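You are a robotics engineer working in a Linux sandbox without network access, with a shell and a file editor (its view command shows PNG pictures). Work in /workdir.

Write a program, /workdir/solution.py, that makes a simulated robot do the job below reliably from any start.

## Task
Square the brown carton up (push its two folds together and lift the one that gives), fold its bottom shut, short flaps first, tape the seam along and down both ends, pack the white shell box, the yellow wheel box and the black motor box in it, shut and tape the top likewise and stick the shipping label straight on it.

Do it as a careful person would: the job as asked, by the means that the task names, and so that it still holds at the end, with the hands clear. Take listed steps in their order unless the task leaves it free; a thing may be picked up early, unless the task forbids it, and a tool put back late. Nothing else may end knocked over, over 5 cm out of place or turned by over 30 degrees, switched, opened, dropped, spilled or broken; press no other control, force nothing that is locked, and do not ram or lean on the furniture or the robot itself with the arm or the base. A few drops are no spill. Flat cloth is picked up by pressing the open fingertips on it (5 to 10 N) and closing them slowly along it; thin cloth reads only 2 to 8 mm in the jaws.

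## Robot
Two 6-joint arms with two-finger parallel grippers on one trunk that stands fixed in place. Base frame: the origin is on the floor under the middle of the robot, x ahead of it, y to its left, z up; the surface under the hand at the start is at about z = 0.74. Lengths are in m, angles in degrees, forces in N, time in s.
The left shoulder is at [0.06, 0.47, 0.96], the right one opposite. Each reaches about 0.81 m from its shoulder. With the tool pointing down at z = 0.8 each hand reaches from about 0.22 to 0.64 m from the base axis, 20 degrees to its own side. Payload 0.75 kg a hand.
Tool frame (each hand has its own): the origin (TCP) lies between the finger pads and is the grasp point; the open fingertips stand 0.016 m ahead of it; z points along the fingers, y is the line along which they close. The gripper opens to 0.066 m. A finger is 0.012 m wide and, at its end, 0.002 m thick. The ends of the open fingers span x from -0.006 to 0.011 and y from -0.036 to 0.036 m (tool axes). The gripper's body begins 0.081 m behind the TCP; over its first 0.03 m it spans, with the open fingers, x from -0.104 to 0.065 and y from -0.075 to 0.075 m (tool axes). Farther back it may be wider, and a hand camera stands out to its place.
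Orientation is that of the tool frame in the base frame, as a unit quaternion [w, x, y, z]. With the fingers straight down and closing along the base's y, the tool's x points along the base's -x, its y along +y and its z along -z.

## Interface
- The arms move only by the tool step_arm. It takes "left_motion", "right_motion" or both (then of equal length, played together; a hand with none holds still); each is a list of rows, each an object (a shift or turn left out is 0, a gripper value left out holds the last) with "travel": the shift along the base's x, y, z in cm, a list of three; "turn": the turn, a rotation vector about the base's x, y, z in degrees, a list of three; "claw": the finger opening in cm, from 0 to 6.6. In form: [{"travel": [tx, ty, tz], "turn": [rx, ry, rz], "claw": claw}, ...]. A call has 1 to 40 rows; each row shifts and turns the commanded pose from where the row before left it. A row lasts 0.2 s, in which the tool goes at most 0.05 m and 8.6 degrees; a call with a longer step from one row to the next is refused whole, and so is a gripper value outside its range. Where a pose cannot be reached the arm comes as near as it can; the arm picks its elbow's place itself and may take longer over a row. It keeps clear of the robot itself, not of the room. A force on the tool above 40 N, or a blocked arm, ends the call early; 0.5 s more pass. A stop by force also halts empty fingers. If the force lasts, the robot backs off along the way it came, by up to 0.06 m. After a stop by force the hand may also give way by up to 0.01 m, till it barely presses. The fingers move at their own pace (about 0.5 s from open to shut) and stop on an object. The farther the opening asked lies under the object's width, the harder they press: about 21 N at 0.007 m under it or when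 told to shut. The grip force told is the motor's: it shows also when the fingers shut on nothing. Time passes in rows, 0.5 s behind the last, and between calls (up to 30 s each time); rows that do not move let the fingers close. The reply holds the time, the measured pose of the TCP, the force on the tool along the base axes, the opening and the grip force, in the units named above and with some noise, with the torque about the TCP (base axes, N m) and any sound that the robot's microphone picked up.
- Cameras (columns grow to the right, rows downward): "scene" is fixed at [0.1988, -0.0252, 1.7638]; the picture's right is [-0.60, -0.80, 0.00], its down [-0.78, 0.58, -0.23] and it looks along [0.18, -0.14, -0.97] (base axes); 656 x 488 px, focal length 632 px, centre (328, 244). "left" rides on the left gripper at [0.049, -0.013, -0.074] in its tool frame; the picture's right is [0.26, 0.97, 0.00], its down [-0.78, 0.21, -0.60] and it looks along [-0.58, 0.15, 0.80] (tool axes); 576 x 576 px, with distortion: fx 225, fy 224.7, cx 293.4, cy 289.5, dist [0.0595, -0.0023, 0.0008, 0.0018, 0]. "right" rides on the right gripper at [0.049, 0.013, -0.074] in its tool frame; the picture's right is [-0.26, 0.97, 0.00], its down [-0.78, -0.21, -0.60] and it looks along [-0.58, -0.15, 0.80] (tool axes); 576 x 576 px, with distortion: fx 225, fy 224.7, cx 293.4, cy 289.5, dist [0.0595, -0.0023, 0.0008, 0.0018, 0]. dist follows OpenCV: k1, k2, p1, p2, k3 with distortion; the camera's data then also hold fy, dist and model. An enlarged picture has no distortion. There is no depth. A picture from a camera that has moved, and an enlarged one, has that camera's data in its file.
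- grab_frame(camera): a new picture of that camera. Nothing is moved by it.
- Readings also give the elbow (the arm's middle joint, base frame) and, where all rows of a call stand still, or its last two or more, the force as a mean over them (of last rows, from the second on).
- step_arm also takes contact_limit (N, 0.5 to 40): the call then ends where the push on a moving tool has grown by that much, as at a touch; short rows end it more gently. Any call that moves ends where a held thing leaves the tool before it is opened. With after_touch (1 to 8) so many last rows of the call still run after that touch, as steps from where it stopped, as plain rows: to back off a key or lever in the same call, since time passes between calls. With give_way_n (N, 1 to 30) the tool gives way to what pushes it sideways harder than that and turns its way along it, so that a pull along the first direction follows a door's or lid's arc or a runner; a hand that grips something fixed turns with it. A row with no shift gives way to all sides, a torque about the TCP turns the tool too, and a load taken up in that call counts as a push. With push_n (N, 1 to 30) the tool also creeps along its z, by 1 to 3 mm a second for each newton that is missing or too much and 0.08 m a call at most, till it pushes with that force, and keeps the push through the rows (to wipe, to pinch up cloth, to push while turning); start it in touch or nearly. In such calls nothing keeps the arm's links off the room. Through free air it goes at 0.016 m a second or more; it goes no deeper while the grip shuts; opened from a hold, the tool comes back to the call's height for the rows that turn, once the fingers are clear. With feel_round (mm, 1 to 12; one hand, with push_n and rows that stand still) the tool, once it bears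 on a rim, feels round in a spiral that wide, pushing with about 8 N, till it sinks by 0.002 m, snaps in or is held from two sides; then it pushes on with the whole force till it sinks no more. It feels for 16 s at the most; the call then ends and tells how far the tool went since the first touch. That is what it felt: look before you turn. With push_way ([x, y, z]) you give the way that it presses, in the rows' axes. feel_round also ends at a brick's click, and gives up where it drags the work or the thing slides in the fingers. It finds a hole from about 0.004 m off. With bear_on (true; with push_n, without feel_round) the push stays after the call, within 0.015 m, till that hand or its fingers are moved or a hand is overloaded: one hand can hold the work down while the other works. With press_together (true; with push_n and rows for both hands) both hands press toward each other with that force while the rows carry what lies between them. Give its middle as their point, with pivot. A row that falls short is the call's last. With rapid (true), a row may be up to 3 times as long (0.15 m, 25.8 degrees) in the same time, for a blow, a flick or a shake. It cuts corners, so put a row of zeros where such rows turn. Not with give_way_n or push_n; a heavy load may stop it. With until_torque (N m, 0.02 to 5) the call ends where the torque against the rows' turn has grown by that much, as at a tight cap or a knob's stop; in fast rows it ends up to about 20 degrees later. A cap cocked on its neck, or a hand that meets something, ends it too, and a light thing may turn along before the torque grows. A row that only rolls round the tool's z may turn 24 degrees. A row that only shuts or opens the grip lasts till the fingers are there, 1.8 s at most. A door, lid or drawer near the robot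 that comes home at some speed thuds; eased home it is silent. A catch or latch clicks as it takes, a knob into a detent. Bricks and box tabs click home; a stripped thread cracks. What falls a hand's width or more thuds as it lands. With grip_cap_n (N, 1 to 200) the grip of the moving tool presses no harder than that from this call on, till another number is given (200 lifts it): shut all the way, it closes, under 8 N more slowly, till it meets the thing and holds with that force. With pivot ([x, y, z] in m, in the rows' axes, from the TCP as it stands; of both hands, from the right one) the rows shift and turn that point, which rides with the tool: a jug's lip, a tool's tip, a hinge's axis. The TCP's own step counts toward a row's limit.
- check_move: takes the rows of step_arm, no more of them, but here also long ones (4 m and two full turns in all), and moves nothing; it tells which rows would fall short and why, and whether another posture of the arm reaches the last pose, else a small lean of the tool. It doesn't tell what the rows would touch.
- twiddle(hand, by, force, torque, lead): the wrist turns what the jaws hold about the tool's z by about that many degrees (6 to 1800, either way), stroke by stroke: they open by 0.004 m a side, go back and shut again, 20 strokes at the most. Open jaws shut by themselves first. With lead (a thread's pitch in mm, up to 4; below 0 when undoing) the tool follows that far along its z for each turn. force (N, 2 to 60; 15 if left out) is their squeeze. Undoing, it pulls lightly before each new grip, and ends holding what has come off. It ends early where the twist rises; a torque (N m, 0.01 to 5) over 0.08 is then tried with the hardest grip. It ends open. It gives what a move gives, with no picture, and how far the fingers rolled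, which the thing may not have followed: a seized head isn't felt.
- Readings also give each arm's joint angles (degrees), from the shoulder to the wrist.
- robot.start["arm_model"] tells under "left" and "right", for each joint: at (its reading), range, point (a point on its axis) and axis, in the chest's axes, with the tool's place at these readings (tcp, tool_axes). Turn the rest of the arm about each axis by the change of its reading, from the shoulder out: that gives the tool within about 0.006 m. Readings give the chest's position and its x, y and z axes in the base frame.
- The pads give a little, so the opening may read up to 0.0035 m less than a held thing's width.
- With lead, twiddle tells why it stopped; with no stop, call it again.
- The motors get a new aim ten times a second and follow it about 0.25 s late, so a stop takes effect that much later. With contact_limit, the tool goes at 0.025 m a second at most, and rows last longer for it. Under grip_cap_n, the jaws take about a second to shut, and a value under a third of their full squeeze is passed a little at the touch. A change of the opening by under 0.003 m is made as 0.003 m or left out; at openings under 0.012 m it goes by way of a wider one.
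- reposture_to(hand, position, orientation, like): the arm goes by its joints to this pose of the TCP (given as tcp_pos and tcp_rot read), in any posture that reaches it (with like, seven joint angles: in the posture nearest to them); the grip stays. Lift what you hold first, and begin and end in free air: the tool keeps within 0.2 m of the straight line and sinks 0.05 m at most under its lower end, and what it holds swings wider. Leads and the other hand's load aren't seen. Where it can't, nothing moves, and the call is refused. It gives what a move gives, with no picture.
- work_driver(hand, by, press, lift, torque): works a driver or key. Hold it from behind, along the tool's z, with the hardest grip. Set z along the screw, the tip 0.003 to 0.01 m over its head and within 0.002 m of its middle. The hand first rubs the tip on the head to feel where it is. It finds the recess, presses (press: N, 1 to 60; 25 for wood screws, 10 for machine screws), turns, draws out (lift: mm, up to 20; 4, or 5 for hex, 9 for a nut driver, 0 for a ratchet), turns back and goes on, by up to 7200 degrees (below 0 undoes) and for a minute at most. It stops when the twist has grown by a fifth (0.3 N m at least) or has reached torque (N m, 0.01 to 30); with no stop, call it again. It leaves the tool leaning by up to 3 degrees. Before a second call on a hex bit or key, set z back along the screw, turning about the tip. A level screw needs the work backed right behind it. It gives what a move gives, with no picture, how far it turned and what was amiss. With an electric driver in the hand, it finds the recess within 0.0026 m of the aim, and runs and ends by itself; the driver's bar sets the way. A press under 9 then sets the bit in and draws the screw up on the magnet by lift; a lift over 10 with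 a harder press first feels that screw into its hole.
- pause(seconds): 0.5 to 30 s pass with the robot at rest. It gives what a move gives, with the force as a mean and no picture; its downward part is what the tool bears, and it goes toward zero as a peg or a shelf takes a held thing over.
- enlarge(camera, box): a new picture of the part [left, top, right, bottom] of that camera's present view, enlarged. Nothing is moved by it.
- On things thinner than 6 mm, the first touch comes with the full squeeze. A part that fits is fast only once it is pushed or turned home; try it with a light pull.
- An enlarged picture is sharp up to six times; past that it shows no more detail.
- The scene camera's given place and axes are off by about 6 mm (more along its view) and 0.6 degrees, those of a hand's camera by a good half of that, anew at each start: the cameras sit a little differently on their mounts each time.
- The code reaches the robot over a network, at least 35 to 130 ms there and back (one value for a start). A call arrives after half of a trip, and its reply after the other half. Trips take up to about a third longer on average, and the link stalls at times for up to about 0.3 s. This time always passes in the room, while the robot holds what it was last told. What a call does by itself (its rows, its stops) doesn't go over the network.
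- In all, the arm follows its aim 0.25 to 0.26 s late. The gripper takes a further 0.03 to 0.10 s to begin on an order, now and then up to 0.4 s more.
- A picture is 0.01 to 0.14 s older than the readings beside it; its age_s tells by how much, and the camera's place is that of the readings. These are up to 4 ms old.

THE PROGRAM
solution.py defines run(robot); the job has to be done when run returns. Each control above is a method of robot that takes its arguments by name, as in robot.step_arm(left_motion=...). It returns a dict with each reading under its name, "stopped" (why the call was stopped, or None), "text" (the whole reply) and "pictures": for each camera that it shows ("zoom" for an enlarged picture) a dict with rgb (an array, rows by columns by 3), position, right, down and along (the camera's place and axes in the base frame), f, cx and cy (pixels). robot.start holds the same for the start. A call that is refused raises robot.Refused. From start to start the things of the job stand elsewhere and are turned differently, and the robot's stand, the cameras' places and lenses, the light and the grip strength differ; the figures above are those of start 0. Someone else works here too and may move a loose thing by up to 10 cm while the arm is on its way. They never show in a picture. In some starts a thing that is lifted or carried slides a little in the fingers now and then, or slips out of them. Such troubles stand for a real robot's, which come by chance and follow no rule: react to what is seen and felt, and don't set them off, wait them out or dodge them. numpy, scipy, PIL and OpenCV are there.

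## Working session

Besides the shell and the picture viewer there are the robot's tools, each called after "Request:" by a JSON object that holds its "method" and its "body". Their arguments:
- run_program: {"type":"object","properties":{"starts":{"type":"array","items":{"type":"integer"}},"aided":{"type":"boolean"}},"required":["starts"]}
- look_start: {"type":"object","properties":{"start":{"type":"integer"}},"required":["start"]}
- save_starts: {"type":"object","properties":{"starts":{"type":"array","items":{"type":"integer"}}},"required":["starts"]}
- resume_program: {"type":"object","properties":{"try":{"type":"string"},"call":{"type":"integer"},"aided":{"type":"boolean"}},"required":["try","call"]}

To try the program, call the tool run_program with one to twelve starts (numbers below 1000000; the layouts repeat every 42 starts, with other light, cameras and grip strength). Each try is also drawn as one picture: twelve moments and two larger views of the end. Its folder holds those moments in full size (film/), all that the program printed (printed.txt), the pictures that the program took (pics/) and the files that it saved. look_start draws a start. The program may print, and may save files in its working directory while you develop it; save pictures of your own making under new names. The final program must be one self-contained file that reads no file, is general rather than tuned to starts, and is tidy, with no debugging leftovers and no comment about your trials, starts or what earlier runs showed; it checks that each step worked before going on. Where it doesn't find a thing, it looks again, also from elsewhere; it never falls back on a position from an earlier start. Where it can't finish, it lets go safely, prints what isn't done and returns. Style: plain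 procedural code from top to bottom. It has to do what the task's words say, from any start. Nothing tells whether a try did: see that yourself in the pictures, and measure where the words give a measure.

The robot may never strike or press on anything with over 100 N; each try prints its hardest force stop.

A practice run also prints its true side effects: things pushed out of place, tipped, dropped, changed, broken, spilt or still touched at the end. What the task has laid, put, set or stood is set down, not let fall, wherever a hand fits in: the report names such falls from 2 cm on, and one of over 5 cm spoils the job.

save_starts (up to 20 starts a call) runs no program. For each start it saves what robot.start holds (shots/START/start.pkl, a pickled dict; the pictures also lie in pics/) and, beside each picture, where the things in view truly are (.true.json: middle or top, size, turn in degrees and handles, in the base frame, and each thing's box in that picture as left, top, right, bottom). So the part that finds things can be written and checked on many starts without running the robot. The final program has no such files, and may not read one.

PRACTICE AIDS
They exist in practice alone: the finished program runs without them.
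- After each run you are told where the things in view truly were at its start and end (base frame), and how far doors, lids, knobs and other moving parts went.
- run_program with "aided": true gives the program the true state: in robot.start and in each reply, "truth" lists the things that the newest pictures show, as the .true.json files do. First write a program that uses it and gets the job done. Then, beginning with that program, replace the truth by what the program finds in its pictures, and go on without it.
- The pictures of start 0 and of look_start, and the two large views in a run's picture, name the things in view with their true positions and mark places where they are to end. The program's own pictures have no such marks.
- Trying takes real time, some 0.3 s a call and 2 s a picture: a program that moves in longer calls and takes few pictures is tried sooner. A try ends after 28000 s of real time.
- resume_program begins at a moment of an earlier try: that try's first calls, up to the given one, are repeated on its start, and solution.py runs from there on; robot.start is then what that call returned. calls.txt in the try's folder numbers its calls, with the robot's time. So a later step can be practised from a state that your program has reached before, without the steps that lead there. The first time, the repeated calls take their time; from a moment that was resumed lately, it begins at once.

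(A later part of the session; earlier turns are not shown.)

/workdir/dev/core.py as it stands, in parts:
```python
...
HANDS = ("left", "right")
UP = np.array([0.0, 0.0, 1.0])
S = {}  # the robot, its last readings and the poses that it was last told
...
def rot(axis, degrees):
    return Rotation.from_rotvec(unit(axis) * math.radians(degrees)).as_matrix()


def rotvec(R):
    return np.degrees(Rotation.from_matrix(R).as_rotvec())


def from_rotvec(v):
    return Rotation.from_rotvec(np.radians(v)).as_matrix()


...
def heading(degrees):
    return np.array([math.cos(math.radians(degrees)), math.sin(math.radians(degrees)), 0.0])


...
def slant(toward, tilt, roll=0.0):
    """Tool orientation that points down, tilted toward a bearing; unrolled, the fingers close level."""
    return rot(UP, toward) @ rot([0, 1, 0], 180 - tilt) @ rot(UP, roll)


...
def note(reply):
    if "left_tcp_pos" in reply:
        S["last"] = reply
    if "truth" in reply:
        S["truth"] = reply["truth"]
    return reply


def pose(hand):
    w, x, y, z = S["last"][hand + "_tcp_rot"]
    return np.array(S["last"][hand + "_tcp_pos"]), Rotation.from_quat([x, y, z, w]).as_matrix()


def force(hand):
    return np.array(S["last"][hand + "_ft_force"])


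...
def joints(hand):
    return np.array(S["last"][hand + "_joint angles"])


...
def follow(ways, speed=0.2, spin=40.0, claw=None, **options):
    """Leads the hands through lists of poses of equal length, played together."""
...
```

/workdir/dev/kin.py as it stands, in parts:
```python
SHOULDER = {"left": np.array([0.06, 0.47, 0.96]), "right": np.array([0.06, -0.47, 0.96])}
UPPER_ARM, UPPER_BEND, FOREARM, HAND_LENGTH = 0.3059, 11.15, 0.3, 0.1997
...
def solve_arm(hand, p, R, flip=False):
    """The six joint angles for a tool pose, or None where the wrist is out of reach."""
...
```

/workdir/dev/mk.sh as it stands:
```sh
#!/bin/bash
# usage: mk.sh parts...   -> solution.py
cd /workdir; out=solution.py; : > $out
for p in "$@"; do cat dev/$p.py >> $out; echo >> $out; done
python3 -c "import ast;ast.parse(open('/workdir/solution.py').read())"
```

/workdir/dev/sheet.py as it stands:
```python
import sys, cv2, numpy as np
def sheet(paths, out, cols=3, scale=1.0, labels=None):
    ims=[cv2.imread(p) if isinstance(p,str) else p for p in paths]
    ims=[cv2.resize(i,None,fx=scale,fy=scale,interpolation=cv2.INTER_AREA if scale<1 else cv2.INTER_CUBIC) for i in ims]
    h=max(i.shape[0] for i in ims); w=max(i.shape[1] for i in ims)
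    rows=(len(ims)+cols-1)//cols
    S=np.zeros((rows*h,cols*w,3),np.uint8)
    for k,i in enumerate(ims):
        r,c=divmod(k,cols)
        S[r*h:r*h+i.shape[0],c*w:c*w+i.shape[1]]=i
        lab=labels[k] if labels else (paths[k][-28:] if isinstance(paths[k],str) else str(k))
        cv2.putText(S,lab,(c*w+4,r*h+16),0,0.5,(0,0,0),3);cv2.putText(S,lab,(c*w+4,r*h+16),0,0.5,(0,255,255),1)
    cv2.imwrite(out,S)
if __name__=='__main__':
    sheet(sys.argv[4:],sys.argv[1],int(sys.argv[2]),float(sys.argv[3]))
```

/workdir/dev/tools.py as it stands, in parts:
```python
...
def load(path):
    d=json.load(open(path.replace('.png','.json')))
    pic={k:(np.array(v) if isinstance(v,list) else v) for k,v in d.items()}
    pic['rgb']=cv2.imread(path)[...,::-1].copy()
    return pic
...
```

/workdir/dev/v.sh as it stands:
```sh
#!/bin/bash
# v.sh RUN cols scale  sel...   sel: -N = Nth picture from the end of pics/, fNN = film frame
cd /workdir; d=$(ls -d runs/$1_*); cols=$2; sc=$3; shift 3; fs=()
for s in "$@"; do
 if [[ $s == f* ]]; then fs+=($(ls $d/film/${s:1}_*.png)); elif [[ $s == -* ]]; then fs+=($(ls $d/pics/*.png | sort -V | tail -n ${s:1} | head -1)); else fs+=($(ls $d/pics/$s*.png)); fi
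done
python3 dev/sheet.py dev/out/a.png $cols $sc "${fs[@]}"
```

Request:
{"method": "resume_program", "body": {"try": "runs/026_start31", "call": 83, "aided": true}}

```text
start 31: the program ran to its end; ended at 295 s after 25 calls; force stops 0; side effects: parcel right is still touched; picture: runs/031_start31/film.png
truly, at the start (base frame, m): brown carton middle [0.342, -0.055, 0.742], turned -103.0 degrees; white shell box middle [0.509, 0.133, 0.774], turned -6.0 degrees; brown carton inside top [0.299, -0.045, 0.818], turned -103.0 degrees; yellow wheel box middle [0.314, 0.252, 0.755], turned -10.0 degrees; black motor box middle [0.267, 0.345, 0.758], turned -62.0 degrees; shipping label middle [0.466, 0.273, 0.815], turned -83.0 degrees; brown carton left wall middle [0.35, -0.02, 0.748], turned to 2.0 degrees (shut 90.0, open 0.0); brown carton left top flap middle [0.433, -0.039, 0.748], turned to 0.0 degrees (shut 90.0, open 0.0); brown carton front top flap middle [0.429, -0.074, 0.742], turned to 0.0 degrees (shut 90.0, open 0.0); brown carton left bottom flap middle [0.267, -0.002, 0.748], turned to 0.0 degrees (shut 90.0, open 0.0); brown carton front bottom flap middle [0.256, -0.035, 0.742], turned to 0.0 degrees (shut 90.0, open 0.0); brown carton back wall middle [0.31, -0.201, 0.751], turned to 178.0 degrees (shut 90.0, open 0.0); brown carton back top flap middle [0.396, -0.22, 0.751], turned to 0.0 degrees (shut 90.0, open 0.0); brown carton back bottom flap middle [0.223, -0.182, 0.751], turned to 0.0 degrees (shut 90.0, open 0.0); label feeder middle [0.504, 0.278, 0.777], turned -83.0 degrees; red tape gun middle [0.389, -0.399, 0.769], turned 7.0 degrees
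truly, at the end (base frame, m): brown carton middle [0.269, -0.106, 0.866], turned -67.0 degrees; white shell box middle [0.565, 0.133, 0.774], turned -10.0 degrees; brown carton inside top [0.339, -0.076, 0.911], turned -67.0 degrees; yellow wheel box middle [0.314, 0.252, 0.755], turned -10.0 degrees; black motor box middle [0.267, 0.345, 0.758], turned -62.0 degrees; shipping label middle [0.466, 0.273, 0.815], turned -83.0 degrees; brown carton right bottom flap middle [0.388, -0.199, 0.951], turned to 1.5 degrees (shut 90.0, open 0.0); brown carton right wall middle [0.388, -0.2, 0.866], turned to 73.8 degrees (shut 90.0, open 0.0); brown carton back bottom flap middle [0.421, -0.087, 0.955], turned to 0.4 degrees (shut 90.0, open 0.0); brown carton front bottom flap middle [0.269, -0.106, 0.955], turned to 0.2 degrees (shut 90.0, open 0.0); brown carton back wall middle [0.421, -0.087, 0.866], turned to 106.2 degrees (shut 90.0, open 0.0); brown carton left bottom flap middle [0.301, 0.007, 0.951], turned to -1.3 degrees (shut 90.0, open 0.0); brown carton left wall middle [0.302, 0.006, 0.866], turned to 73.8 degrees (shut 90.0, open 0.0); brown carton right top flap middle [0.388, -0.2, 0.782], turned to -0.0 degrees (shut 90.0, open 0.0); brown carton back top flap middle [0.42, -0.087, 0.778], turned to 1.1 degrees (shut 90.0, open 0.0); brown carton front top flap middle [0.269, -0.106, 0.778], turned to 0.1 degrees (shut 90.0, open 0.0)
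truly, parts that move: brown carton left wall turns from 90 (shut) to 0 (open) degrees: 2 at the start, 2 to 86.9 on the way, 73.8 at the end; brown carton left top flap turns from 90 (shut) to 0 (open) degrees: 0 at the start, -1.2 to 0 on the way, -1.1 at the end; brown carton front top flap turns from 90 (shut) to 0 (open) degrees: 0 at the start, 0 to 1.3 on the way, 0.1 at the end; brown carton left bottom flap turns from 90 (shut) to 0 (open) degrees: 0 at the start, -2.6 to 1.4 on the way, -1.3 at the end; brown carton front bottom flap turns from 90 (shut) to 0 (open) degrees: 0 at the start, 0 to 0.2 on the way, 0.2 at the end; brown carton back wall turns from 90 (shut) to 0 (open) degrees: 178 at the start, 93.1 to 178 on the way, 106.2 at the end; brown carton back top flap turns from 90 (shut) to 0 (open) degrees: 0 at the start, 0 to 1.4 on the way, 1.1 at the end; brown carton back bottom flap turns from 90 (shut) to 0 (open) degrees: 0 at the start, 0 to 0.5 on the way, 0.4 at the end
-0.099  0.974] e=[2 0 2] r=[ 0.7 -0.5 -0.3] F=[-5.9 12.2 -2.2] o=0.0405 | r p=[ 0.364 -0.194  0.959] e=[ 0 -2  6] r=[-0.7 -0.8 -0.6] F=[ 1.3 -0.5  4.4] o=0.0399 
     c=[0.274, -0.099, 0.866] yaw=-78.0 tilt=90 bW=101.1 bb=0.5 bt=0.6 fb=0.2 ft=1.1 lW=78.9 lb=1.4 rW=78.9 rb=1.5 rt=-0.0
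75             t=141.6 | l p=[ 0.342 -0.104  0.967] e=[ 4 -2  9] r=[-0.2 -1.   0.1] F=[ 1.7 -3.1  3. ] o=0.0405 | r p=[ 0.362 -0.19   0.946] e=[-1 -1  7] r=[-0.7 -0.8 -0.5] F=[ 0.9 -0.4  2.2] o=0.0399 
     c=[0.274, -0.094, 0.866] yaw=-78.0 tilt=90 bW=101.5 bb=0.5 bt=0.6 fb=0.2 ft=1.0 lW=78.5 lb=1.4 rW=78.5 rb=1.5 rt=-0.0
92             t=142.6 | l p=[ 0.342 -0.105  0.95 ] e=[ 5 -4  9] r=[-0.2 -1.   0.1] F=[ 2.8 -3.2  2.5] o=0.0405 | r p=[ 0.362 -0.19   0.93 ] e=[-2  0  8] r=[-0.7 -0.6 -0.4] F=[1.4 0.1 3.2] o=0.0399 
     c=[0.275, -0.093, 0.866] yaw=-78.0 tilt=90 bW=101.5 bb=0.5 bt=1.4 fb=0.2 ft=0.3 lW=78.5 lb=1.4 rW=78.5 rb=1.5 rt=-0.0
## MARK down call 95 t=142.6
    held 0 c=[0.275, -0.093, 0.866] yaw=-78.0 tilt=90 bW=101.5 bb=0.5 bt=1.4 fb=0.2 ft=0.3 lW=78.5 lb=1.4 rW=78.5 rb=1.5 rt=-0.0
    released c=[0.276, -0.129, 0.866] yaw=-73.0 tilt=90 bW=101.5 bb=0.5 fb=0.2 ft=0.3 lW=78.5 lb=-1.1 lt=-1.2 rW=78.5 rb=-2.4 rt=-0.0
    5 s later c=[0.276, -0.129, 0.866] yaw=-73.0 tilt=90 bW=101.5 bb=0.5 fb=0.2 ft=0.3 lW=78.5 lb=-1.5 lt=-1.2 rW=78.5 rb=-2.5 rt=-0.0
    held 30 c=[0.272, -0.098, 0.866] yaw=-73.0 tilt=90 bW=103.3 bb=0.5 bt=1.3 fb=0.2 ft=0.2 lW=76.7 lb=-1.3 rW=76.7 rb=1.5 rt=-0.0
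    released c=[0.274, -0.132, 0.866] yaw=-70.0 tilt=90 bW=103.0 bb=0.5 fb=0.2 ft=0.2 lW=77.0 lb=-2.6 lt=-1.2 rW=77.0 rb=-2.7 rt=-0.0
    5 s later c=[0.274, -0.132, 0.866] yaw=-70.0 tilt=90 bW=102.8 bb=0.5 fb=0.2 ft=0.2 lW=77.2 lb=-2.6 lt=-1.2 rW=77.2 rb=-2.7 rt=-0.0
    held 90 c=[0.27, -0.102, 0.866] yaw=-70.0 tilt=90 bW=104.9 bb=0.4 bt=1.2 fb=0.2 ft=0.1 lW=75.1 lb=-1.2 rW=75.1 rb=1.4 rt=-0.0
    released c=[0.273, -0.134, 0.866] yaw=-67.0 tilt=90 bW=104.6 bb=0.4 fb=0.2 ft=0.2 lW=75.4 lb=-1.7 lt=-1.1 rW=75.4 rb=-2.0 rt=-0.0
    5 s later c=[0.273, -0.135, 0.866] yaw=-67.0 tilt=90 bW=104.3 bb=0.4 fb=0.2 ft=0.2 lW=75.7 lb=-1.8 lt=-1.1 rW=75.7 rb=-2.5 rt=-0.0
end            t=294.5 | l p=[ 0.342 -0.105  0.949] e=[ 4 -4  8] r=[ 0.2 -1.  -0. ] F=[ 1.4 -3.3  3.1] o=0.0405 | r p=[ 0.362 -0.191  0.929] e=[-2 -2  7] r=[-0.7 -0.6 -0.4] F=[ 1.3 -0.6  2. ] o=0.0399 
     c=[0.269, -0.106, 0.866] yaw=-67.0 tilt=90 bW=106.2 bb=0.4 bt=1.1 fb=0.2 ft=0.1 lW=73.8 lb=-1.3 rW=73.8 rb=1.5 rt=-0.0
## END call 108
```

```bash
cd /workdir; cut -c1-210 runs/031_*/printed.txt | head -10; dev/v.sh 031 2 1 -1 -2
```

```text
restored 028 call 84
ready          t=136.9 | l p=[ 0.329 -0.036  0.994] e=[  6  -5 -12] r=[ 1.5 -0.1 -0.1] F=[ 5.8 -9.3  2.1] o=0.0405 | r p=[ 0.377 -0.259  0.994] e=[-3  1  7] r=[-0.7 -0.7 -0.2] F=[-0.4  0.4  2.5] o=0.0399 
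     c=[0.28, -0.159, 0.866] yaw=-78.0 tilt=90 bW=93.1 bb=0.5 bt=0.6 fb=0.2 lW=86.9 lb=0.2 lt=-1.2 rW=86.9 rb=-0.9 rt=-0.0
15             t=138.1 | l p=[ 0.334 -0.065  1.009] e=[ 4 -1  3] r=[ 0.3 -0.8 -0.1] F=[-5.1 10.2 -4.1] o=0.0405 | r p=[ 0.368 -0.231  0.99 ] e=[-4 -4  3] r=[-0.9 -0.1 -0.3] F=[-5.  -3.8  0.5] o=0.0399 
     c=[0.277, -0.138, 0.866] yaw=-78.0 tilt=90 bW=99.2 bb=0.5 bt=0.6 fb=0.2 lW=80.8 lb=1.4 lt=-1.2 rW=80.8 rb=1.6 rt=-0.0
30             t=139.1 | l p=[ 0.337 -0.082  0.999] e=[ 3 -1  1] r=[ 0.3 -0.8 -0.1] F=[-5.9 11.5 -3.8] o=0.0405 | r p=[ 0.365 -0.214  0.981] e=[-3 -4  3] r=[-1.  -0.3 -0.2] F=[-4.  -2.9  0.5] o=0.0399 
     c=[0.275, -0.121, 0.866] yaw=-78.0 tilt=90 bW=99.6 bb=0.5 bt=0.6 fb=0.2 lW=80.4 lb=1.4 lt=-1.2 rW=80.4 rb=1.7 rt=-0.0
45             t=140.1 | l p=[ 0.339 -0.093  0.988] e=[ 3 -1  3] r=[ 0.4 -0.8 -0.1] F=[-5.5 12.3 -2.7] o=0.0405 | r p=[ 0.365 -0.199  0.972] e=[-1 -1  6] r=[-0.7 -0.9 -0.3] F=[1.2 0.2 2.2] o=0.0399 
     c=[0.275, -0.106, 0.866] yaw=-77.0 tilt=90 bW=100.6 bb=0.5 bt=0.6 fb=0.2 ft=1.2 lW=79.4 lb=1.4 rW=79.4 rb=1.6 rt=-0.0
60             t=140.8 | l p=[ 0.34  -0.099  0.974] e=[2 0 2] r=[ 0.7 -0.5 -0.3] F=[-5.9 12.2 -2.2] o=0.0405 | r p=[ 0.364 -0.194  0.959] e=[ 0 -2  6] r=[-0.7 -0.8 -0.6] F=[ 1.3 -0.5  4.4] o=0.0399 
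```

View /workdir/dev/out/a.png

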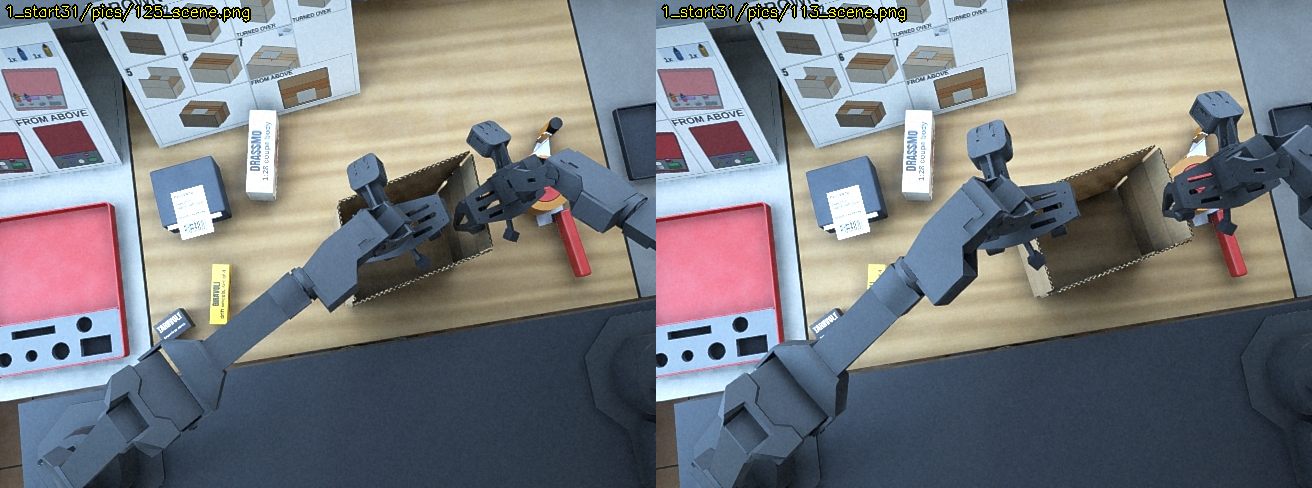

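```bash
cd /workdir; cat >> dev/kin.py <<'E'


def arm_pose(hand, q):
    side = 1 if hand == "right" else -1
    pan = side * q[0]
    upper, fore = math.radians(90 - UPPER_BEND - q[1]), math.radians(90 - q[1] - q[2])
    out = UPPER_ARM * math.cos(upper) + FOREARM * math.cos(fore)
    up = UPPER_ARM * math.sin(upper) + FOREARM * math.sin(fore)
    R = (rot(UP, pan) @ rot([0, 1, 0], -math.degrees(fore)) @ rot([1, 0, 0], side * q[3]) @ rot([0, 1, 0], q[4])
         @ rot([1, 0, 0], side * q[5]) @ rot([0, 1, 0], 90))
    return SHOULDER[hand] + out * heading(pan) + up * UP + HAND_LENGTH * R[:, 2], R
E
cat > dev/x.py <<'E'
def body():
    rng=np.random.default_rng(1); log=[]
    for h in HANDS:
        q=joints(h); p,R=arm_pose(h,q[-6:] if len(q)==6 else q[[0,1,3,4,5,6]]); print(h,q,p-pose(h)[0],rotvec(R@pose(h)[1].T))
    def rec():
        log.append({h:(S["aim"][h],joints(h),pose(h),force(h),np.array(S["last"][h+"_torque"])) for h in HANDS})
    sg={"left":1,"right":-1}
    for k in range(9):
        base={}
        for h in HANDS:
            while True:
                p=np.array([rng.uniform(0.22,0.45),sg[h]*rng.uniform(0.13,0.4),rng.uniform(0.95,1.05)]); R=slant(-sg[h]*rng.uniform(20,100),rng.uniform(0,70),rng.uniform(-60,60))
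                q=solve_arm(h,p,R)
                if q is not None and q[2]>35 and abs(q[3])<100 and q[4]>25 and abs(q[5])<150: break
            base[h]=q
        st=follow({h:[arm_pose(h,base[h])] for h in HANDS}); rec()
        if st: continue
        for j in range(7):
            amp=[4,4,2,1,0.5,3,3][j]
            for h in HANDS: base[h]=base[h]+amp*rng.choice([-1,1],6)
            st=follow({h:[arm_pose(h,base[h])] for h in HANDS},speed=0.2 if j<5 else 0.04); rec()
        note(S["robot"].pause(seconds=2)); rec()
    pickle.dump(log,open("ident.pkl","wb"))
E
dev/mk.sh core kin dbg x
```

```text
(no output)
```

Request:
{"method": "run_program", "body": {"starts": [31,5,16]}}

```text
start 31: the program ran to its end; ended at 115 s after 81 calls; force stops 0; side effects: none; picture: runs/032_start31/film.png
truly, at the start (base frame, m): brown carton middle [0.342, -0.055, 0.742], turned -103.0 degrees; white shell box middle [0.509, 0.133, 0.774], turned -6.0 degrees; brown carton inside top [0.299, -0.045, 0.818], turned -103.0 degrees; yellow wheel box middle [0.314, 0.252, 0.755], turned -10.0 degrees; black motor box middle [0.267, 0.345, 0.758], turned -62.0 degrees; shipping label middle [0.466, 0.273, 0.815], turned -83.0 degrees; brown carton left wall middle [0.35, -0.02, 0.748], turned to 2.0 degrees (shut 90.0, open 0.0); brown carton left top flap middle [0.433, -0.039, 0.748], turned to 0.0 degrees (shut 90.0, open 0.0); brown carton front top flap middle [0.429, -0.074, 0.742], turned to 0.0 degrees (shut 90.0, open 0.0); brown carton left bottom flap middle [0.267, -0.002, 0.748], turned to 0.0 degrees (shut 90.0, open 0.0); brown carton front bottom flap middle [0.256, -0.035, 0.742], turned to 0.0 degrees (shut 90.0, open 0.0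); brown carton back wall middle [0.31, -0.201, 0.751], turned to 178.0 degrees (shut 90.0, open 0.0); brown carton back top flap middle [0.396, -0.22, 0.751], turned to 0.0 degrees (shut 90.0, open 0.0); brown carton back bottom flap middle [0.223, -0.182, 0.751], turned to 0.0 degrees (shut 90.0, open 0.0); label feeder middle [0.504, 0.278, 0.777], turned -83.0 degrees; red tape gun middle [0.389, -0.399, 0.769], turned 7.0 degrees
truly, at the end (base frame, m): brown carton middle [0.342, -0.055, 0.742], turned -103.0 degrees; white shell box middle [0.509, 0.133, 0.774], turned -6.0 degrees; brown carton inside top [0.299, -0.045, 0.818], turned -103.0 degrees; yellow wheel box middle [0.314, 0.252, 0.755], turned -10.0 degrees; black motor box middle [0.267, 0.345, 0.758], turned -62.0 degrees; shipping label middle [0.466, 0.273, 0.815], turned -83.0 degrees; red tape gun middle [0.389, -0.399, 0.769], turned 7.0 degrees; label feeder middle [0.504, 0.278, 0.777], turned -83.0 degrees; red tote middle [0.375, 0.57, 0.754], turned -90.0 degrees; brown carton right top flap middle [0.385, -0.254, 0.744], turned to -0.0 degrees (shut 90.0, open 0.0); black prize tray middle [0.485, -0.625, 0.748], turned -90.0 degrees; brown carton back top flap middle [0.396, -0.22, 0.751], turned to 0.0 degrees (shut 90.0, open 0.0); brown carton back wall middle [0.31, -0.201, 0.751], turned to 178.0 degrees (shut 90.0, open 0.0); brown carton back bottom flap middle [0.223, -0.182, 0.751], turned to 0.0 degrees (shut 90.0, open 0.0); clear wheel tube middle [0.393, 0.762, 0.766], turned -92.0 degrees; brown carton left bottom flap middle [0.267, -0.002, 0.748], turned to 0.0 degrees (shut 90.0, open 0.0)
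truly, parts that move: brown carton left wall turns from 90 (shut) to 0 (open) degrees: 2 at the start, 2 to 2 on the way, 2 at the end; brown carton left top flap turns from 90 (shut) to 0 (open) degrees: 0 at the start, 0 to 0 on the way, 0 at the end; brown carton front top flap turns from 90 (shut) to 0 (open) degrees: 0 at the start, 0 to 0 on the way, 0 at the end; brown carton left bottom flap turns from 90 (shut) to 0 (open) degrees: 0 at the start, 0 to 0 on the way, 0 at the end; brown carton front bottom flap turns from 90 (shut) to 0 (open) degrees: 0 at the start, 0 to 0 on the way, 0 at the end; brown carton back wall turns from 90 (shut) to 0 (open) degrees: 178 at the start, 178 to 178 on the way, 178 at the end; brown carton back top flap turns from 90 (shut) to 0 (open) degrees: 0 at the start, 0 to 0 on the way, 0 at the end; brown carton back bottom flap turns from 90 (shut) to 0 (open) degrees: 0 at the start, 0 to 0 on the way, 0 at the end
left [26.6  2.4  0.  91.5 -0.1 86.9 26.5] [-0.001  0.    -0.   ] [-0.011  0.213  0.009]
right [55.  31.4  0.  62.5  0.2 86.9 54.8] [-0. -0.  0.] [ 0.033  0.05  -0.042]
## END call 81

start 5: the program ran to its end; ended at 117 s after 81 calls; force stops 0; side effects: none; picture: runs/032_start5/film.png
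truly, at the start (base frame, m): brown carton middle [0.451, -0.072, 0.742], turned -71.0 degrees; white shell box middle [0.386, 0.126, 0.774], turned -28.0 degrees; brown carton inside top [0.408, -0.086, 0.818], turned -71.0 degrees; yellow wheel box middle [0.476, 0.252, 0.755], turned 143.0 degrees; black motor box middle [0.359, 0.292, 0.758], turned 179.0 degrees; shipping label middle [0.587, 0.213, 0.815], turned -89.0 degrees; brown carton left bottom flap middle [0.359, -0.066, 0.748], turned to 0.0 degrees (shut 90.0, open 0.0); brown carton front bottom flap middle [0.366, -0.1, 0.742], turned to 0.0 degrees (shut 90.0, open 0.0); brown carton left wall middle [0.439, -0.038, 0.748], turned to 2.0 degrees (shut 90.0, open 0.0); brown carton back bottom flap middle [0.414, -0.242, 0.751], turned to 0.0 degrees (shut 90.0, open 0.0); brown carton left top flap middle [0.52, -0.011, 0.748], turned to 0.0 degrees (shut 90.0, open 0.0); brown carton front top flap middle [0.535, -0.043, 0.742], turned to 0.0 degrees (shut 90.0, open 0.0); brown carton back wall middle [0.499, -0.214, 0.751], turned to 178.0 degrees (shut 90.0, open 0.0); brown carton back top flap middle [0.583, -0.185, 0.751], turned to 0.0 degrees (shut 90.0, open 0.0); label feeder middle [0.625, 0.214, 0.777], turned -89.0 degrees; red tote middle [0.475, 0.52, 0.754], turned -90.0 degrees
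truly, at the end (base frame, m): brown carton middle [0.451, -0.072, 0.742], turned -71.0 degrees; white shell box middle [0.386, 0.126, 0.774], turned -28.0 degrees; brown carton inside top [0.408, -0.086, 0.818], turned -71.0 degrees; yellow wheel box middle [0.476, 0.252, 0.755], turned 143.0 degrees; black motor box middle [0.359, 0.292, 0.758], turned 179.0 degrees; shipping label middle [0.587, 0.213, 0.815], turned -89.0 degrees; red tape gun middle [0.489, -0.449, 0.769], turned 7.0 degrees; red tote middle [0.475, 0.52, 0.754], turned -90.0 degrees; brown carton right bottom flap middle [0.429, -0.274, 0.744], turned to -0.0 degrees (shut 90.0, open 0.0); brown carton back bottom flap middle [0.414, -0.242, 0.751], turned to 0.0 degrees (shut 90.0, open 0.0); silver trophy middle [0.445, -0.685, 0.777], turned -99.0 degrees; gold trophy middle [0.355, -0.685, 0.777], turned -84.0 degrees; brown carton right wall middle [0.51, -0.247, 0.744], turned to 2.0 degrees (shut 90.0, open 0.0); brown carton back wall middle [0.499, -0.214, 0.751], turned to 178.0 degrees (shut 90.0, open 0.0); label feeder middle [0.625, 0.214, 0.777], turned -89.0 degrees; brown carton right top flap middle [0.59, -0.22, 0.744], turned to -0.0 degrees (shut 90.0, open 0.0)
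truly, parts that move: brown carton left bottom flap turns from 90 (shut) to 0 (open) degrees: 0 at the start, 0 to 0 on the way, 0 at the end; brown carton front bottom flap turns from 90 (shut) to 0 (open) degrees: 0 at the start, 0 to 0 on the way, 0 at the end; brown carton left wall turns from 90 (shut) to 0 (open) degrees: 2 at the start, 2 to 2 on the way, 2 at the end; brown carton back bottom flap turns from 90 (shut) to 0 (open) degrees: 0 at the start, 0 to 0 on the way, 0 at the end; brown carton left top flap turns from 90 (shut) to 0 (open) degrees: 0 at the start, 0 to 0 on the way, 0 at the end; brown carton front top flap turns from 90 (shut) to 0 (open) degrees: 0 at the start, 0 to 0 on the way, 0 at the end; brown carton back wall turns from 90 (shut) to 0 (open) degrees: 178 at the start, 178 to 178 on the way, 178 at the end; brown carton back top flap turns from 90 (shut) to 0 (open) degrees: 0 at the start, 0 to 0 on the way, 0 at the end
left [40.9  8.8  0.  86.2  0.  85.8 40.8] [-0.     0.001  0.   ] [ 0.065  0.147 -0.1  ]
right [54.  26.9  0.  69.6  0.1 84.2 53.9] [-0.    -0.     0.001] [ 0.065  0.148 -0.026]
## END call 81

start 16: the program ran to its end; ended at 116 s after 81 calls; force stops 0; side effects: none; picture: runs/032_start16/film.png
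truly, at the start (base frame, m): brown carton middle [0.345, -0.249, 0.742], turned -65.0 degrees; white shell box middle [0.482, -0.036, 0.774], turned -12.0 degrees; brown carton inside top [0.304, -0.268, 0.818], turned -65.0 degrees; yellow wheel box middle [0.308, 0.053, 0.755], turned -8.0 degrees; black motor box middle [0.375, 0.129, 0.758], turned 121.0 degrees; shipping label middle [0.469, 0.096, 0.815], turned -89.0 degrees; brown carton back wall middle [0.407, -0.386, 0.751], turned to 178.0 degrees (shut 90.0, open 0.0); label feeder middle [0.507, 0.096, 0.777], turned -89.0 degrees; brown carton back bottom flap middle [0.326, -0.423, 0.751], turned to 0.0 degrees (shut 90.0, open 0.0); brown carton left top flap middle [0.407, -0.182, 0.748], turned to 0.0 degrees (shut 90.0, open 0.0); brown carton back top flap middle [0.488, -0.349, 0.751], turned to 0.0 degrees (shut 90.0, open 0.0); brown carton left wall middle [0.33, -0.218, 0.748], turned to 2.0 degrees (shut 90.0, open 0.0); brown carton front top flap middle [0.425, -0.212, 0.742], turned to 0.0 degrees (shut 90.0, open 0.0); red tape gun middle [0.439, -0.599, 0.769], turned 7.0 degrees; brown carton front bottom flap middle [0.264, -0.287, 0.742], turned to 0.0 degrees (shut 90.0, open 0.0); brown carton left bottom flap middle [0.253, -0.253, 0.748], turned to 0.0 degrees (shut 90.0, open 0.0)
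truly, at the end (base frame, m): brown carton middle [0.345, -0.249, 0.742], turned -65.0 degrees; white shell box middle [0.482, -0.036, 0.774], turned -12.0 degrees; brown carton inside top [0.304, -0.268, 0.818], turned -65.0 degrees; yellow wheel box middle [0.308, 0.053, 0.755], turned -8.0 degrees; black motor box middle [0.375, 0.129, 0.758], turned 121.0 degrees; shipping label middle [0.469, 0.096, 0.815], turned -89.0 degrees; red tote middle [0.425, 0.37, 0.754], turned -90.0 degrees; brown carton back wall middle [0.407, -0.386, 0.751], turned to 178.0 degrees (shut 90.0, open 0.0); brown carton back bottom flap middle [0.326, -0.423, 0.751], turned to 0.0 degrees (shut 90.0, open 0.0); brown carton back top flap middle [0.488, -0.349, 0.751], turned to 0.0 degrees (shut 90.0, open 0.0); red tape gun middle [0.439, -0.599, 0.769], turned 7.0 degrees; clear wheel tube middle [0.443, 0.562, 0.766], turned -92.0 degrees; brown carton front bottom flap middle [0.264, -0.287, 0.742], turned to 0.0 degrees (shut 90.0, open 0.0); brown carton left wall middle [0.33, -0.218, 0.748], turned to 2.0 degrees (shut 90.0, open 0.0); brown carton front top flap middle [0.425, -0.212, 0.742], turned to 0.0 degrees (shut 90.0, open 0.0); brown carton left bottom flap middle [0.253, -0.253, 0.748], turned to 0.0 degrees (shut 90.0, open 0.0)
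truly, parts that move: brown carton back wall turns from 90 (shut) to 0 (open) degrees: 178 at the start, 178 to 178 on the way, 178 at the end; brown carton back bottom flap turns from 90 (shut) to 0 (open) degrees: 0 at the start, 0 to 0 on the way, 0 at the end; brown carton left top flap turns from 90 (shut) to 0 (open) degrees: 0 at the start, 0 to 0 on the way, 0 at the end; brown carton back top flap turns from 90 (shut) to 0 (open) degrees: 0 at the start, 0 to 0 on the way, 0 at the end; brown carton left wall turns from 90 (shut) to 0 (open) degrees: 2 at the start, 2 to 2 on the way, 2 at the end; brown carton front top flap turns from 90 (shut) to 0 (open) degrees: 0 at the start, 0 to 0 on the way, 0 at the end; brown carton front bottom flap turns from 90 (shut) to 0 (open) degrees: 0 at the start, 0 to 0 on the way, 0 at the end; brown carton left bottom flap turns from 90 (shut) to 0 (open) degrees: 0 at the start, 0 to 0 on the way, 0 at the end
left [57.9 47.1  0.  34.7  0.1 99.1 57.9] [0. 0. 0.] [ 0.022  0.104 -0.015]
right [ 10.6  -3.3   0.  103.2   0.1  80.7  10.5] [-0.001 -0.     0.   ] [-0.013  0.035 -0.031]
## END call 81
```

```bash
cd /workdir; cat > dev/ident.py <<'E'
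import pickle,sys
exec(open('dev/core.py').read()); exec(open('dev/kin.py').read())
np.set_printoptions(precision=2,suppress=True,linewidth=200)
def six(q): return q[[0,1,3,4,5,6]]
log=pickle.load(open('runs/032_start31/ident.pkl','rb'))
h='left'
prev=None
for r in log[:27]:
    aim,q,ps,F,Tq=r[h]; qc=solve_arm(h,*aim); q=six(q)
    print((qc-prev) if prev is not None else None, 'e',q-qc, 'mm',(ps[0]-aim[0])*1000, F); prev=qc
E
python3 dev/ident.py
```

```text
None e [-0.21  0.2  -0.94  0.32  1.28  0.05] mm [ 1.38 -0.43  4.38] [ 2.9 -0.7  2.2]
[ 4. -4.  4. -4. -4.  4.] e [-0.81  1.2  -1.24  0.62  2.28 -0.65] mm [0.35 0.72 1.14] [ 5.5 -0.6  1.9]
[ 4.  4. -4.  4. -4.  4.] e [-1.11 -0.7   0.46  0.62  1.98 -1.05] mm [-6.57  4.03  2.01] [-6.2  1.2 -1.5]
[-2.  2. -2. -2. -2.  2.] e [-0.61 -0.4   0.06  0.52  2.28 -0.85] mm [-6.64  1.01  1.85] [-6.8  0.2 -1.6]
[-1. -1.  1.  1.  1. -1.] e [-0.51  0.6  -0.84  0.42  1.58 -0.45] mm [0.61 0.77 1.4 ] [ 4.4 -0.8  0.5]
[-0.5  0.5  0.5 -0.5 -0.5  0.5] e [-0.61  0.1  -0.64  0.92  1.88 -0.95] mm [-1.5  -0.05  3.48] [ 3.3 -0.3  1.9]
[-3. -3.  3.  3. -3.  3.] e [-0.61  1.   -0.74  0.62  1.88 -0.85] mm [-0.54 -0.09 -1.08] [ 6.4 -0.5  1.1]
[-3. -3. -3. -3. -3.  3.] e [-0.61  1.4  -0.34  1.22  2.28 -1.15] mm [-3.52 -1.23 -6.39] [ 1.   0.4 -1.7]
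[0. 0. 0. 0. 0. 0.] e [-0.61  1.2  -0.44  0.92  1.98 -0.75] mm [-2.42 -0.63 -4.79] [ 1.4  1.1 -1.6]
[ 42.25   1.34  10.23  55.21 -24.84   8.93] e [ 0.44 -1.04  0.03  0.    0.02  0.62] mm [-2.83 -1.11  6.93] [0.7 1.2 2.9]
[-4.  4.  4. -4.  4.  4.] e [ 0.34 -0.94 -0.07  0.9   0.02 -0.18] mm [-1.14 -2.79  7.64] [-0.1 -1.6  1.2]
[ 4.  4. -4.  4. -4.  4.] e [-0.16 -0.64  0.53  0.2   0.42  0.22] mm [-1.9   1.74  1.17] [-3.4  3.5  0.3]
[ 2.  2. -2. -2.  2.  2.] e [-0.36 -0.74  1.13  1.2   0.02 -0.98] mm [-1.39  3.83 -0.59] [-4.   3.8  0.2]
[-1.  1.  1. -1.  1. -1.] e [ 0.04 -0.74  0.13  1.4  -0.08 -0.78] mm [ 0.17 -1.7   5.82] [ 1.1 -0.6  1.9]
[ 0.5 -0.5 -0.5  0.5  0.5 -0.5] e [-0.26 -0.14  0.63  0.3   0.22  0.12] mm [-1.1   2.64 -2.24] [-2.6  1.1 -0.3]
[ 3.  3. -3.  3. -3.  3.] e [-0.16 -0.74  0.93  0.1   0.32 -0.08] mm [-2.86  3.77 -0.1 ] [-3.7  4.8  0.1]
[ 3.  3. -3. -3. -3. -3.] e [-0.16 -0.74  1.23  1.4   0.32 -0.98] mm [-3.13  3.67  0.21] [-2.3  4.8  1.8]
[0. 0. 0. 0. 0. 0.] e [ 0.04 -0.54  0.73  0.8   0.22 -0.38] mm [-2.63  1.97  0.41] [-4.5  4.   0.2]
[-41.5  -26.88   1.33 -49.97  27.36  25.44] e [0.34 0.34 0.71 0.77 0.56 0.29] mm [-5.2  -3.81 -6.35] [ 0.7 -0.3 -4.3]
[-4.  4.  4.  4. -4.  4.] e [-0.36 -1.26 -0.59  0.27  1.56 -0.61] mm [-1.68 -0.22  9.59] [ 1.2 -0.7  3.6]
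[ 4.  4. -4.  4.  4. -4.] e [-0.16 -1.36  0.71 -0.03  0.76  0.69] mm [-5.83  1.05  2.86] [-4.9  0.6 -1.8]
[ 2.  2. -2.  2.  2. -2.] e [-0.46 -1.06  0.81  0.37  0.56  0.19] mm [-4.71  1.8   1.54] [-5.8  1.6 -2.2]
[-1.  1. -1. -1.  1. -1.] e [-0.16 -0.86  0.91  1.07  0.36 -0.11] mm [-4.7  -1.29  1.16] [-6.6 -0.2 -2.3]
[ 0.5 -0.5  0.5 -0.5  0.5 -0.5] e [-0.66 -0.26  0.31  0.77  0.76 -0.21] mm [-2.2   1.33  0.67] [-2.3  0.2 -1.5]
[-3.  3.  3.  3.  3.  3.] e [-0.26 -1.36  0.01  0.27  0.56 -0.11] mm [-0.85  0.02  7.55] [ 1.6 -1.3  2.1]
[ 3. -3. -3.  3.  3.  3.] e [-0.46  0.34  0.81  0.17  0.76  0.09] mm [-3.89  2.14 -5.64] [ 0.4  0.1 -4.1]
[0. 0. 0. 0. 0. 0.] e [-0.46  0.24  0.71  0.27  0.76  0.09] mm [-3.59  1.64 -4.04] [ 1.  -0.8 -3.1]
```

```bash
cd /workdir; cat > dev/ident.py <<'E'
import pickle,sys
exec(open('dev/core.py').read()); exec(open('dev/kin.py').read())
np.set_printoptions(precision=2,suppress=True,linewidth=200)
from scipy.optimize import least_squares
def six(q): return q[[0,1,3,4,5,6]]
def grav(h,q):
    f=math.radians(90-q[1]-q[2]); u=math.radians(90-UPPER_BEND-q[1]); p,R=arm_pose(h,q)
    side=1 if h=="right" else -1
    return np.array([math.cos(u),math.cos(f),R[:,2]@heading(side*q[0])])
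for s in (31,5,16):
  log=pickle.load(open('runs/032_start%d/ident.pkl'%s,'rb'))
  for h in HANDS:
    QC=np.array([solve_arm(h,*r[h][0]) for r in log]); Q=np.array([solve_arm(h,*r[h][2]) for r in log]); QM=np.array([six(r[h][1]) for r in log])
    E=Q-QC; D=np.diff(QC,axis=0,prepend=QC[:1]); G=np.array([grav(h,q) for q in Q])
    k=np.arange(len(log))%9
    out=[]
    for j in range(6):
        m=(k>0)&(np.abs(D[:,j])>1.9)
        A=np.c_[-np.sign(D[m,j]),np.eye(9)[(np.arange(len(log))//9)[m]]]
        c,*_=np.linalg.lstsq(A,E[m,j],rcond=None)
        out.append("j%d f=%.2f off=%.2f+-%.2f res=%.2f"%(j,c[0],c[1:].mean(),c[1:].std(),(A@c-E[m,j]).std()))
    print(s,h," | ".join(out)); print("    ik-read",(Q-QM).mean(0),(Q-QM).std(0))
    if s==31:
      for j in (1,2):
        m=(k>0)&(np.abs(D[:,j])>1.9)
        for b in range(9):
            mm=m&(np.arange(len(log))//9==b); sg=np.sign(D[mm,j])
            print("       j",j,G[b*9],"up",E[mm,j][sg>0],"dn",E[mm,j][sg<0]) if h=="left" else None
E
python3 dev/ident.py
```

```text
31 left j0 f=0.18 off=-0.30+-0.29 res=0.21 | j1 f=0.91 off=0.07+-0.25 res=0.16 | j2 f=0.54 off=0.03+-0.37 res=0.22 | j3 f=0.24 off=0.77+-0.14 res=0.24 | j4 f=0.26 off=0.94+-0.68 res=0.17 | j5 f=0.13 off=-0.43+-0.41 res=0.37
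    ik-read [-0.    0.07 -0.06  0.05 -0.04 -0.  ] [0.05 0.04 0.05 0.1  0.07 0.12]
       j 1 [ 0.03  0.93 -0.03] up [-0.63 -0.3 ] dn [1.26 1.09 1.49]
       j 1 [-0.04  0.88  0.71] up [-0.87 -0.5  -0.59 -0.68 -0.7 ] dn []
       j 1 [-0.2   0.97  0.37] up [-1.24 -1.29 -1.   -1.33] dn [0.41]
       j 1 [0.34 0.97 0.  ] up [-0.9] dn [1.51 1.07 1.24 1.4 ]
       j 1 [ 0.36  0.88 -0.09] up [-0.83 -0.57] dn [1.37 1.06 0.94]
       j 1 [0.18 0.94 0.05] up [-0.98 -0.79 -0.68] dn [1.29 1.28]
       j 1 [-0.16  0.95  0.52] up [-1.14] dn [0.55 0.48 0.72 0.71]
       j 1 [0.1  0.98 0.39] up [-0.84 -0.93] dn [1.01 0.64 1.04]
       j 1 [-0.19  0.96  0.59] up [-0.89 -0.93] dn [0.65 0.96 0.51]
       j 2 [ 0.03  0.93 -0.03] up [-1.28 -0.86] dn [ 0.37 -0.04 -0.47]
       j 2 [-0.04  0.88  0.71] up [-0.12] dn [0.43 1.07 0.97 1.2 ]
       j 2 [-0.2   0.97  0.37] up [-0.6  -0.04] dn [0.66 0.81 0.76]
       j 2 [0.34 0.97 0.  ] up [-0.82 -0.46] dn [0.72 0.95 0.47]
       j 2 [ 0.36  0.88 -0.09] up [-0.16  0.11  0.02] dn [1.17 1.26]
       j 2 [0.18 0.94 0.05] up [-0.72 -0.41] dn [0.17 0.56 0.51]
       j 2 [-0.16  0.95  0.52] up [-0.51 -0.88] dn [0.39 0.47 0.21]
       j 2 [0.1  0.98 0.39] up [-0.59  0.19] dn [1.14 0.99 0.55]
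       j 2 [-0.19  0.96  0.59] up [-0.84 -1.14 -0.92 -1.  ] dn [-0.09]
31 right j0 f=0.20 off=-0.94+-0.41 res=0.26 | j1 f=0.93 off=0.59+-0.75 res=0.22 | j2 f=0.36 off=-1.85+-0.72 res=0.26 | j3 f=0.31 off=1.41+-1.48 res=0.29 | j4 f=0.23 off=2.68+-0.96 res=0.21 | j5 f=0.11 off=-1.35+-1.81 res=0.41
    ik-read [-0.01  0.07 -0.06  0.04 -0.05  0.01] [0.05 0.06 0.05 0.07 0.07 0.08]
5 left j0 f=0.17 off=-0.27+-0.16 res=0.13 | j1 f=0.83 off=0.32+-0.32 res=0.11 | j2 f=0.52 off=-0.38+-0.41 res=0.14 | j3 f=0.26 off=0.82+-0.43 res=0.28 | j4 f=0.27 off=1.22+-0.69 res=0.14 | j5 f=0.17 off=-0.46+-0.56 res=0.35
    ik-read [-0.    0.08 -0.06  0.03 -0.05  0.01] [0.03 0.04 0.05 0.08 0.07 0.1 ]
5 right j0 f=0.20 off=-0.95+-0.39 res=0.16 | j1 f=0.88 off=0.79+-0.73 res=0.16 | j2 f=0.43 off=-1.71+-0.65 res=0.14 | j3 f=0.31 off=1.32+-1.35 res=0.25 | j4 f=0.31 off=2.43+-0.77 res=0.16 | j5 f=0.32 off=-1.44+-1.63 res=0.32
    ik-read [-0.01  0.07 -0.05  0.04 -0.05  0.01] [0.05 0.04 0.05 0.07 0.07 0.09]
16 left j0 f=0.22 off=-0.63+-0.25 res=0.15 | j1 f=0.94 off=0.06+-0.44 res=0.18 | j2 f=0.40 off=-1.59+-0.59 res=0.21 | j3 f=0.24 off=0.81+-1.21 res=0.22 | j4 f=0.26 off=2.75+-0.96 res=0.21 | j5 f=0.14 off=-0.21+-1.51 res=0.33
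    ik-read [-0.01  0.07 -0.05  0.06 -0.05  0.  ] [0.04 0.04 0.05 0.09 0.06 0.1 ]
16 right j0 f=0.18 off=-0.71+-0.34 res=0.14 | j1 f=0.89 off=0.62+-0.44 res=0.17 | j2 f=0.51 off=-0.51+-0.49 res=0.18 | j3 f=0.23 off=0.85+-0.79 res=0.23 | j4 f=0.35 off=0.78+-0.64 res=0.19 | j5 f=0.19 off=-1.11+-0.91 res=0.24
    ik-read [-0.    0.08 -0.06  0.04 -0.03  0.02] [0.05 0.05 0.06 0.08 0.08 0.1 ]
```

```bash
cd /workdir; cat > dev/ident.py <<'E'
import pickle,sys
exec(open('dev/core.py').read()); exec(open('dev/kin.py').read())
np.set_printoptions(precision=2,suppress=True,linewidth=200)
from scipy.optimize import least_squares
def grav(h,q):
    f=math.radians(90-q[1]-q[2]); u=math.radians(90-UPPER_BEND-q[1]); p,R=arm_pose(h,q)
    side=1 if h=="right" else -1
    return np.array([math.cos(u),math.cos(f),R[:,2]@heading(side*q[0])])
for s in (31,5,16):
  log=pickle.load(open('runs/032_start%d/ident.pkl'%s,'rb'))
  for h in HANDS:
    Q=np.array([solve_arm(h,*r[h][2]) for r in log]); G=np.array([grav(h,q) for q in Q]); k=np.arange(len(log))%9
    def model(x,g=1):
        QC=np.array([solve_arm(h,r[h][0][0]+x[:3]/1000,r[h][0][1]@from_rotvec(x[3:6])) for r in log])
        f=x[6:12]; X=QC.copy()
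        for i in range(1,len(QC)): X[i]=np.clip(X[i-1],QC[i]-f,QC[i]+f)
        X[:,1]+=g*(x[12]*G[:,0]+x[13]*G[:,1]+x[14]*G[:,2]); X[:,2]+=g*(x[15]*G[:,1]+x[16]*G[:,2]); X[:,4]+=g*x[17]*G[:,2]
        return X
    m=(k>0)
    for g in (0,1):
        r=least_squares(lambda x:np.r_[(model(x,g)-Q)[m].ravel(),0.01*x[12:]],np.r_[np.zeros(6),.2,.9,.45,.27,.27,.17,np.zeros(6)])
        X=model(r.x,g); dp=np.array([arm_pose(h,a)[0]-arm_pose(h,b)[0] for a,b in zip(X,Q)])[m]*1000
        print(s,h,r.x[:6],r.x[6:12],r.x[12:]*g,"res",(X-Q)[m].std(0),"mm",dp.std(0))
E
python3 dev/ident.py
```

```text
31 left [-1.27 -0.04  3.31  0.56 -0.46 -0.2 ] [0.18 0.83 0.5  0.24 0.21 0.21] [0. 0. 0. 0. 0. 0.] res [0.3  0.24 0.27 0.29 0.34 0.46] mm [1.07 1.11 2.  ]
31 left [-3.59  0.52  5.49  0.45 -0.73 -0.08] [0.18 0.83 0.5  0.24 0.25 0.19] [ 0.98  1.07  0.27 -0.14 -0.06  0.52] res [0.26 0.23 0.24 0.21 0.23 0.36] mm [1.36 1.2  1.27]
31 right [ 2.31  0.42 10.2  -1.35 -0.72  1.75] [ 0.17  0.77  0.35  0.19  0.29 -1.59] [0. 0. 0. 0. 0. 0.] res [0.32 0.27 0.25 0.28 0.27 0.39] mm [1.32 1.45 2.64]
31 right [ 1.84  0.28 12.53 -1.21 -0.85  0.31] [ 0.19  0.78  0.39  0.18  0.3  -0.26] [ 1.1   0.65  0.46  0.51  0.07 -0.12] res [0.28 0.23 0.24 0.26 0.24 0.35] mm [1.05 1.23 1.09]
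5 left [-0.13 -0.86  4.43  0.8  -0.36 -0.11] [0.17 0.78 0.6  0.26 0.25 0.24] [0. 0. 0. 0. 0. 0.] res [0.2  0.27 0.21 0.27 0.35 0.38] mm [0.95 0.73 1.88]
5 left [-1.12 -1.08  7.11  0.7  -0.65  0.05] [0.17 0.78 0.53 0.27 0.29 0.21] [ 1.14  0.86 -0.07  0.32 -0.02  0.21] res [0.16 0.16 0.18 0.25 0.2  0.31] mm [0.76 0.68 0.87]
5 right [ 2.79  0.31  8.27 -1.32 -0.54  0.07] [0.13 0.79 0.41 0.22 0.29 0.26] [0. 0. 0. 0. 0. 0.] res [0.23 0.26 0.19 0.21 0.22 0.3 ] mm [1.28 1.09 2.5 ]
5 right [ 1.98  0.04 10.42 -1.19 -0.65 -0.05] [0.17 0.83 0.44 0.22 0.31 0.25] [1.66 0.88 0.08 0.33 0.26 0.03] res [0.18 0.11 0.16 0.19 0.16 0.28] mm [0.83 0.78 0.84]
16 left [ 0.81  0.11 12.17  1.1  -0.43 -0.16] [0.21 0.85 0.42 0.2  0.2  0.15] [0. 0. 0. 0. 0. 0.] res [0.2  0.24 0.24 0.27 0.35 0.35] mm [1.02 0.79 1.82]
16 left [ 0.18 -0.21 15.02  0.97 -0.76  0.02] [0.22 0.84 0.42 0.18 0.23 0.14] [ 1.17  0.77  0.16  0.5  -0.27  0.34] res [0.16 0.15 0.21 0.22 0.22 0.26] mm [0.92 0.72 1.02]
16 right [ 2.64  0.34  4.04 -0.33 -0.83  0.  ] [0.14 0.78 0.46 0.16 0.36 0.18] [0. 0. 0. 0. 0. 0.] res [0.26 0.26 0.25 0.26 0.26 0.35] mm [1.26 1.11 2.9 ]
16 right [ 1.19 -0.32  6.16 -0.21 -0.95 -0.11] [0.19 0.81 0.48 0.15 0.37 0.15] [ 1.31  0.98  0.36  0.17  0.28 -0.02] res [0.19 0.14 0.23 0.24 0.22 0.31] mm [0.81 0.77 1.25]
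```

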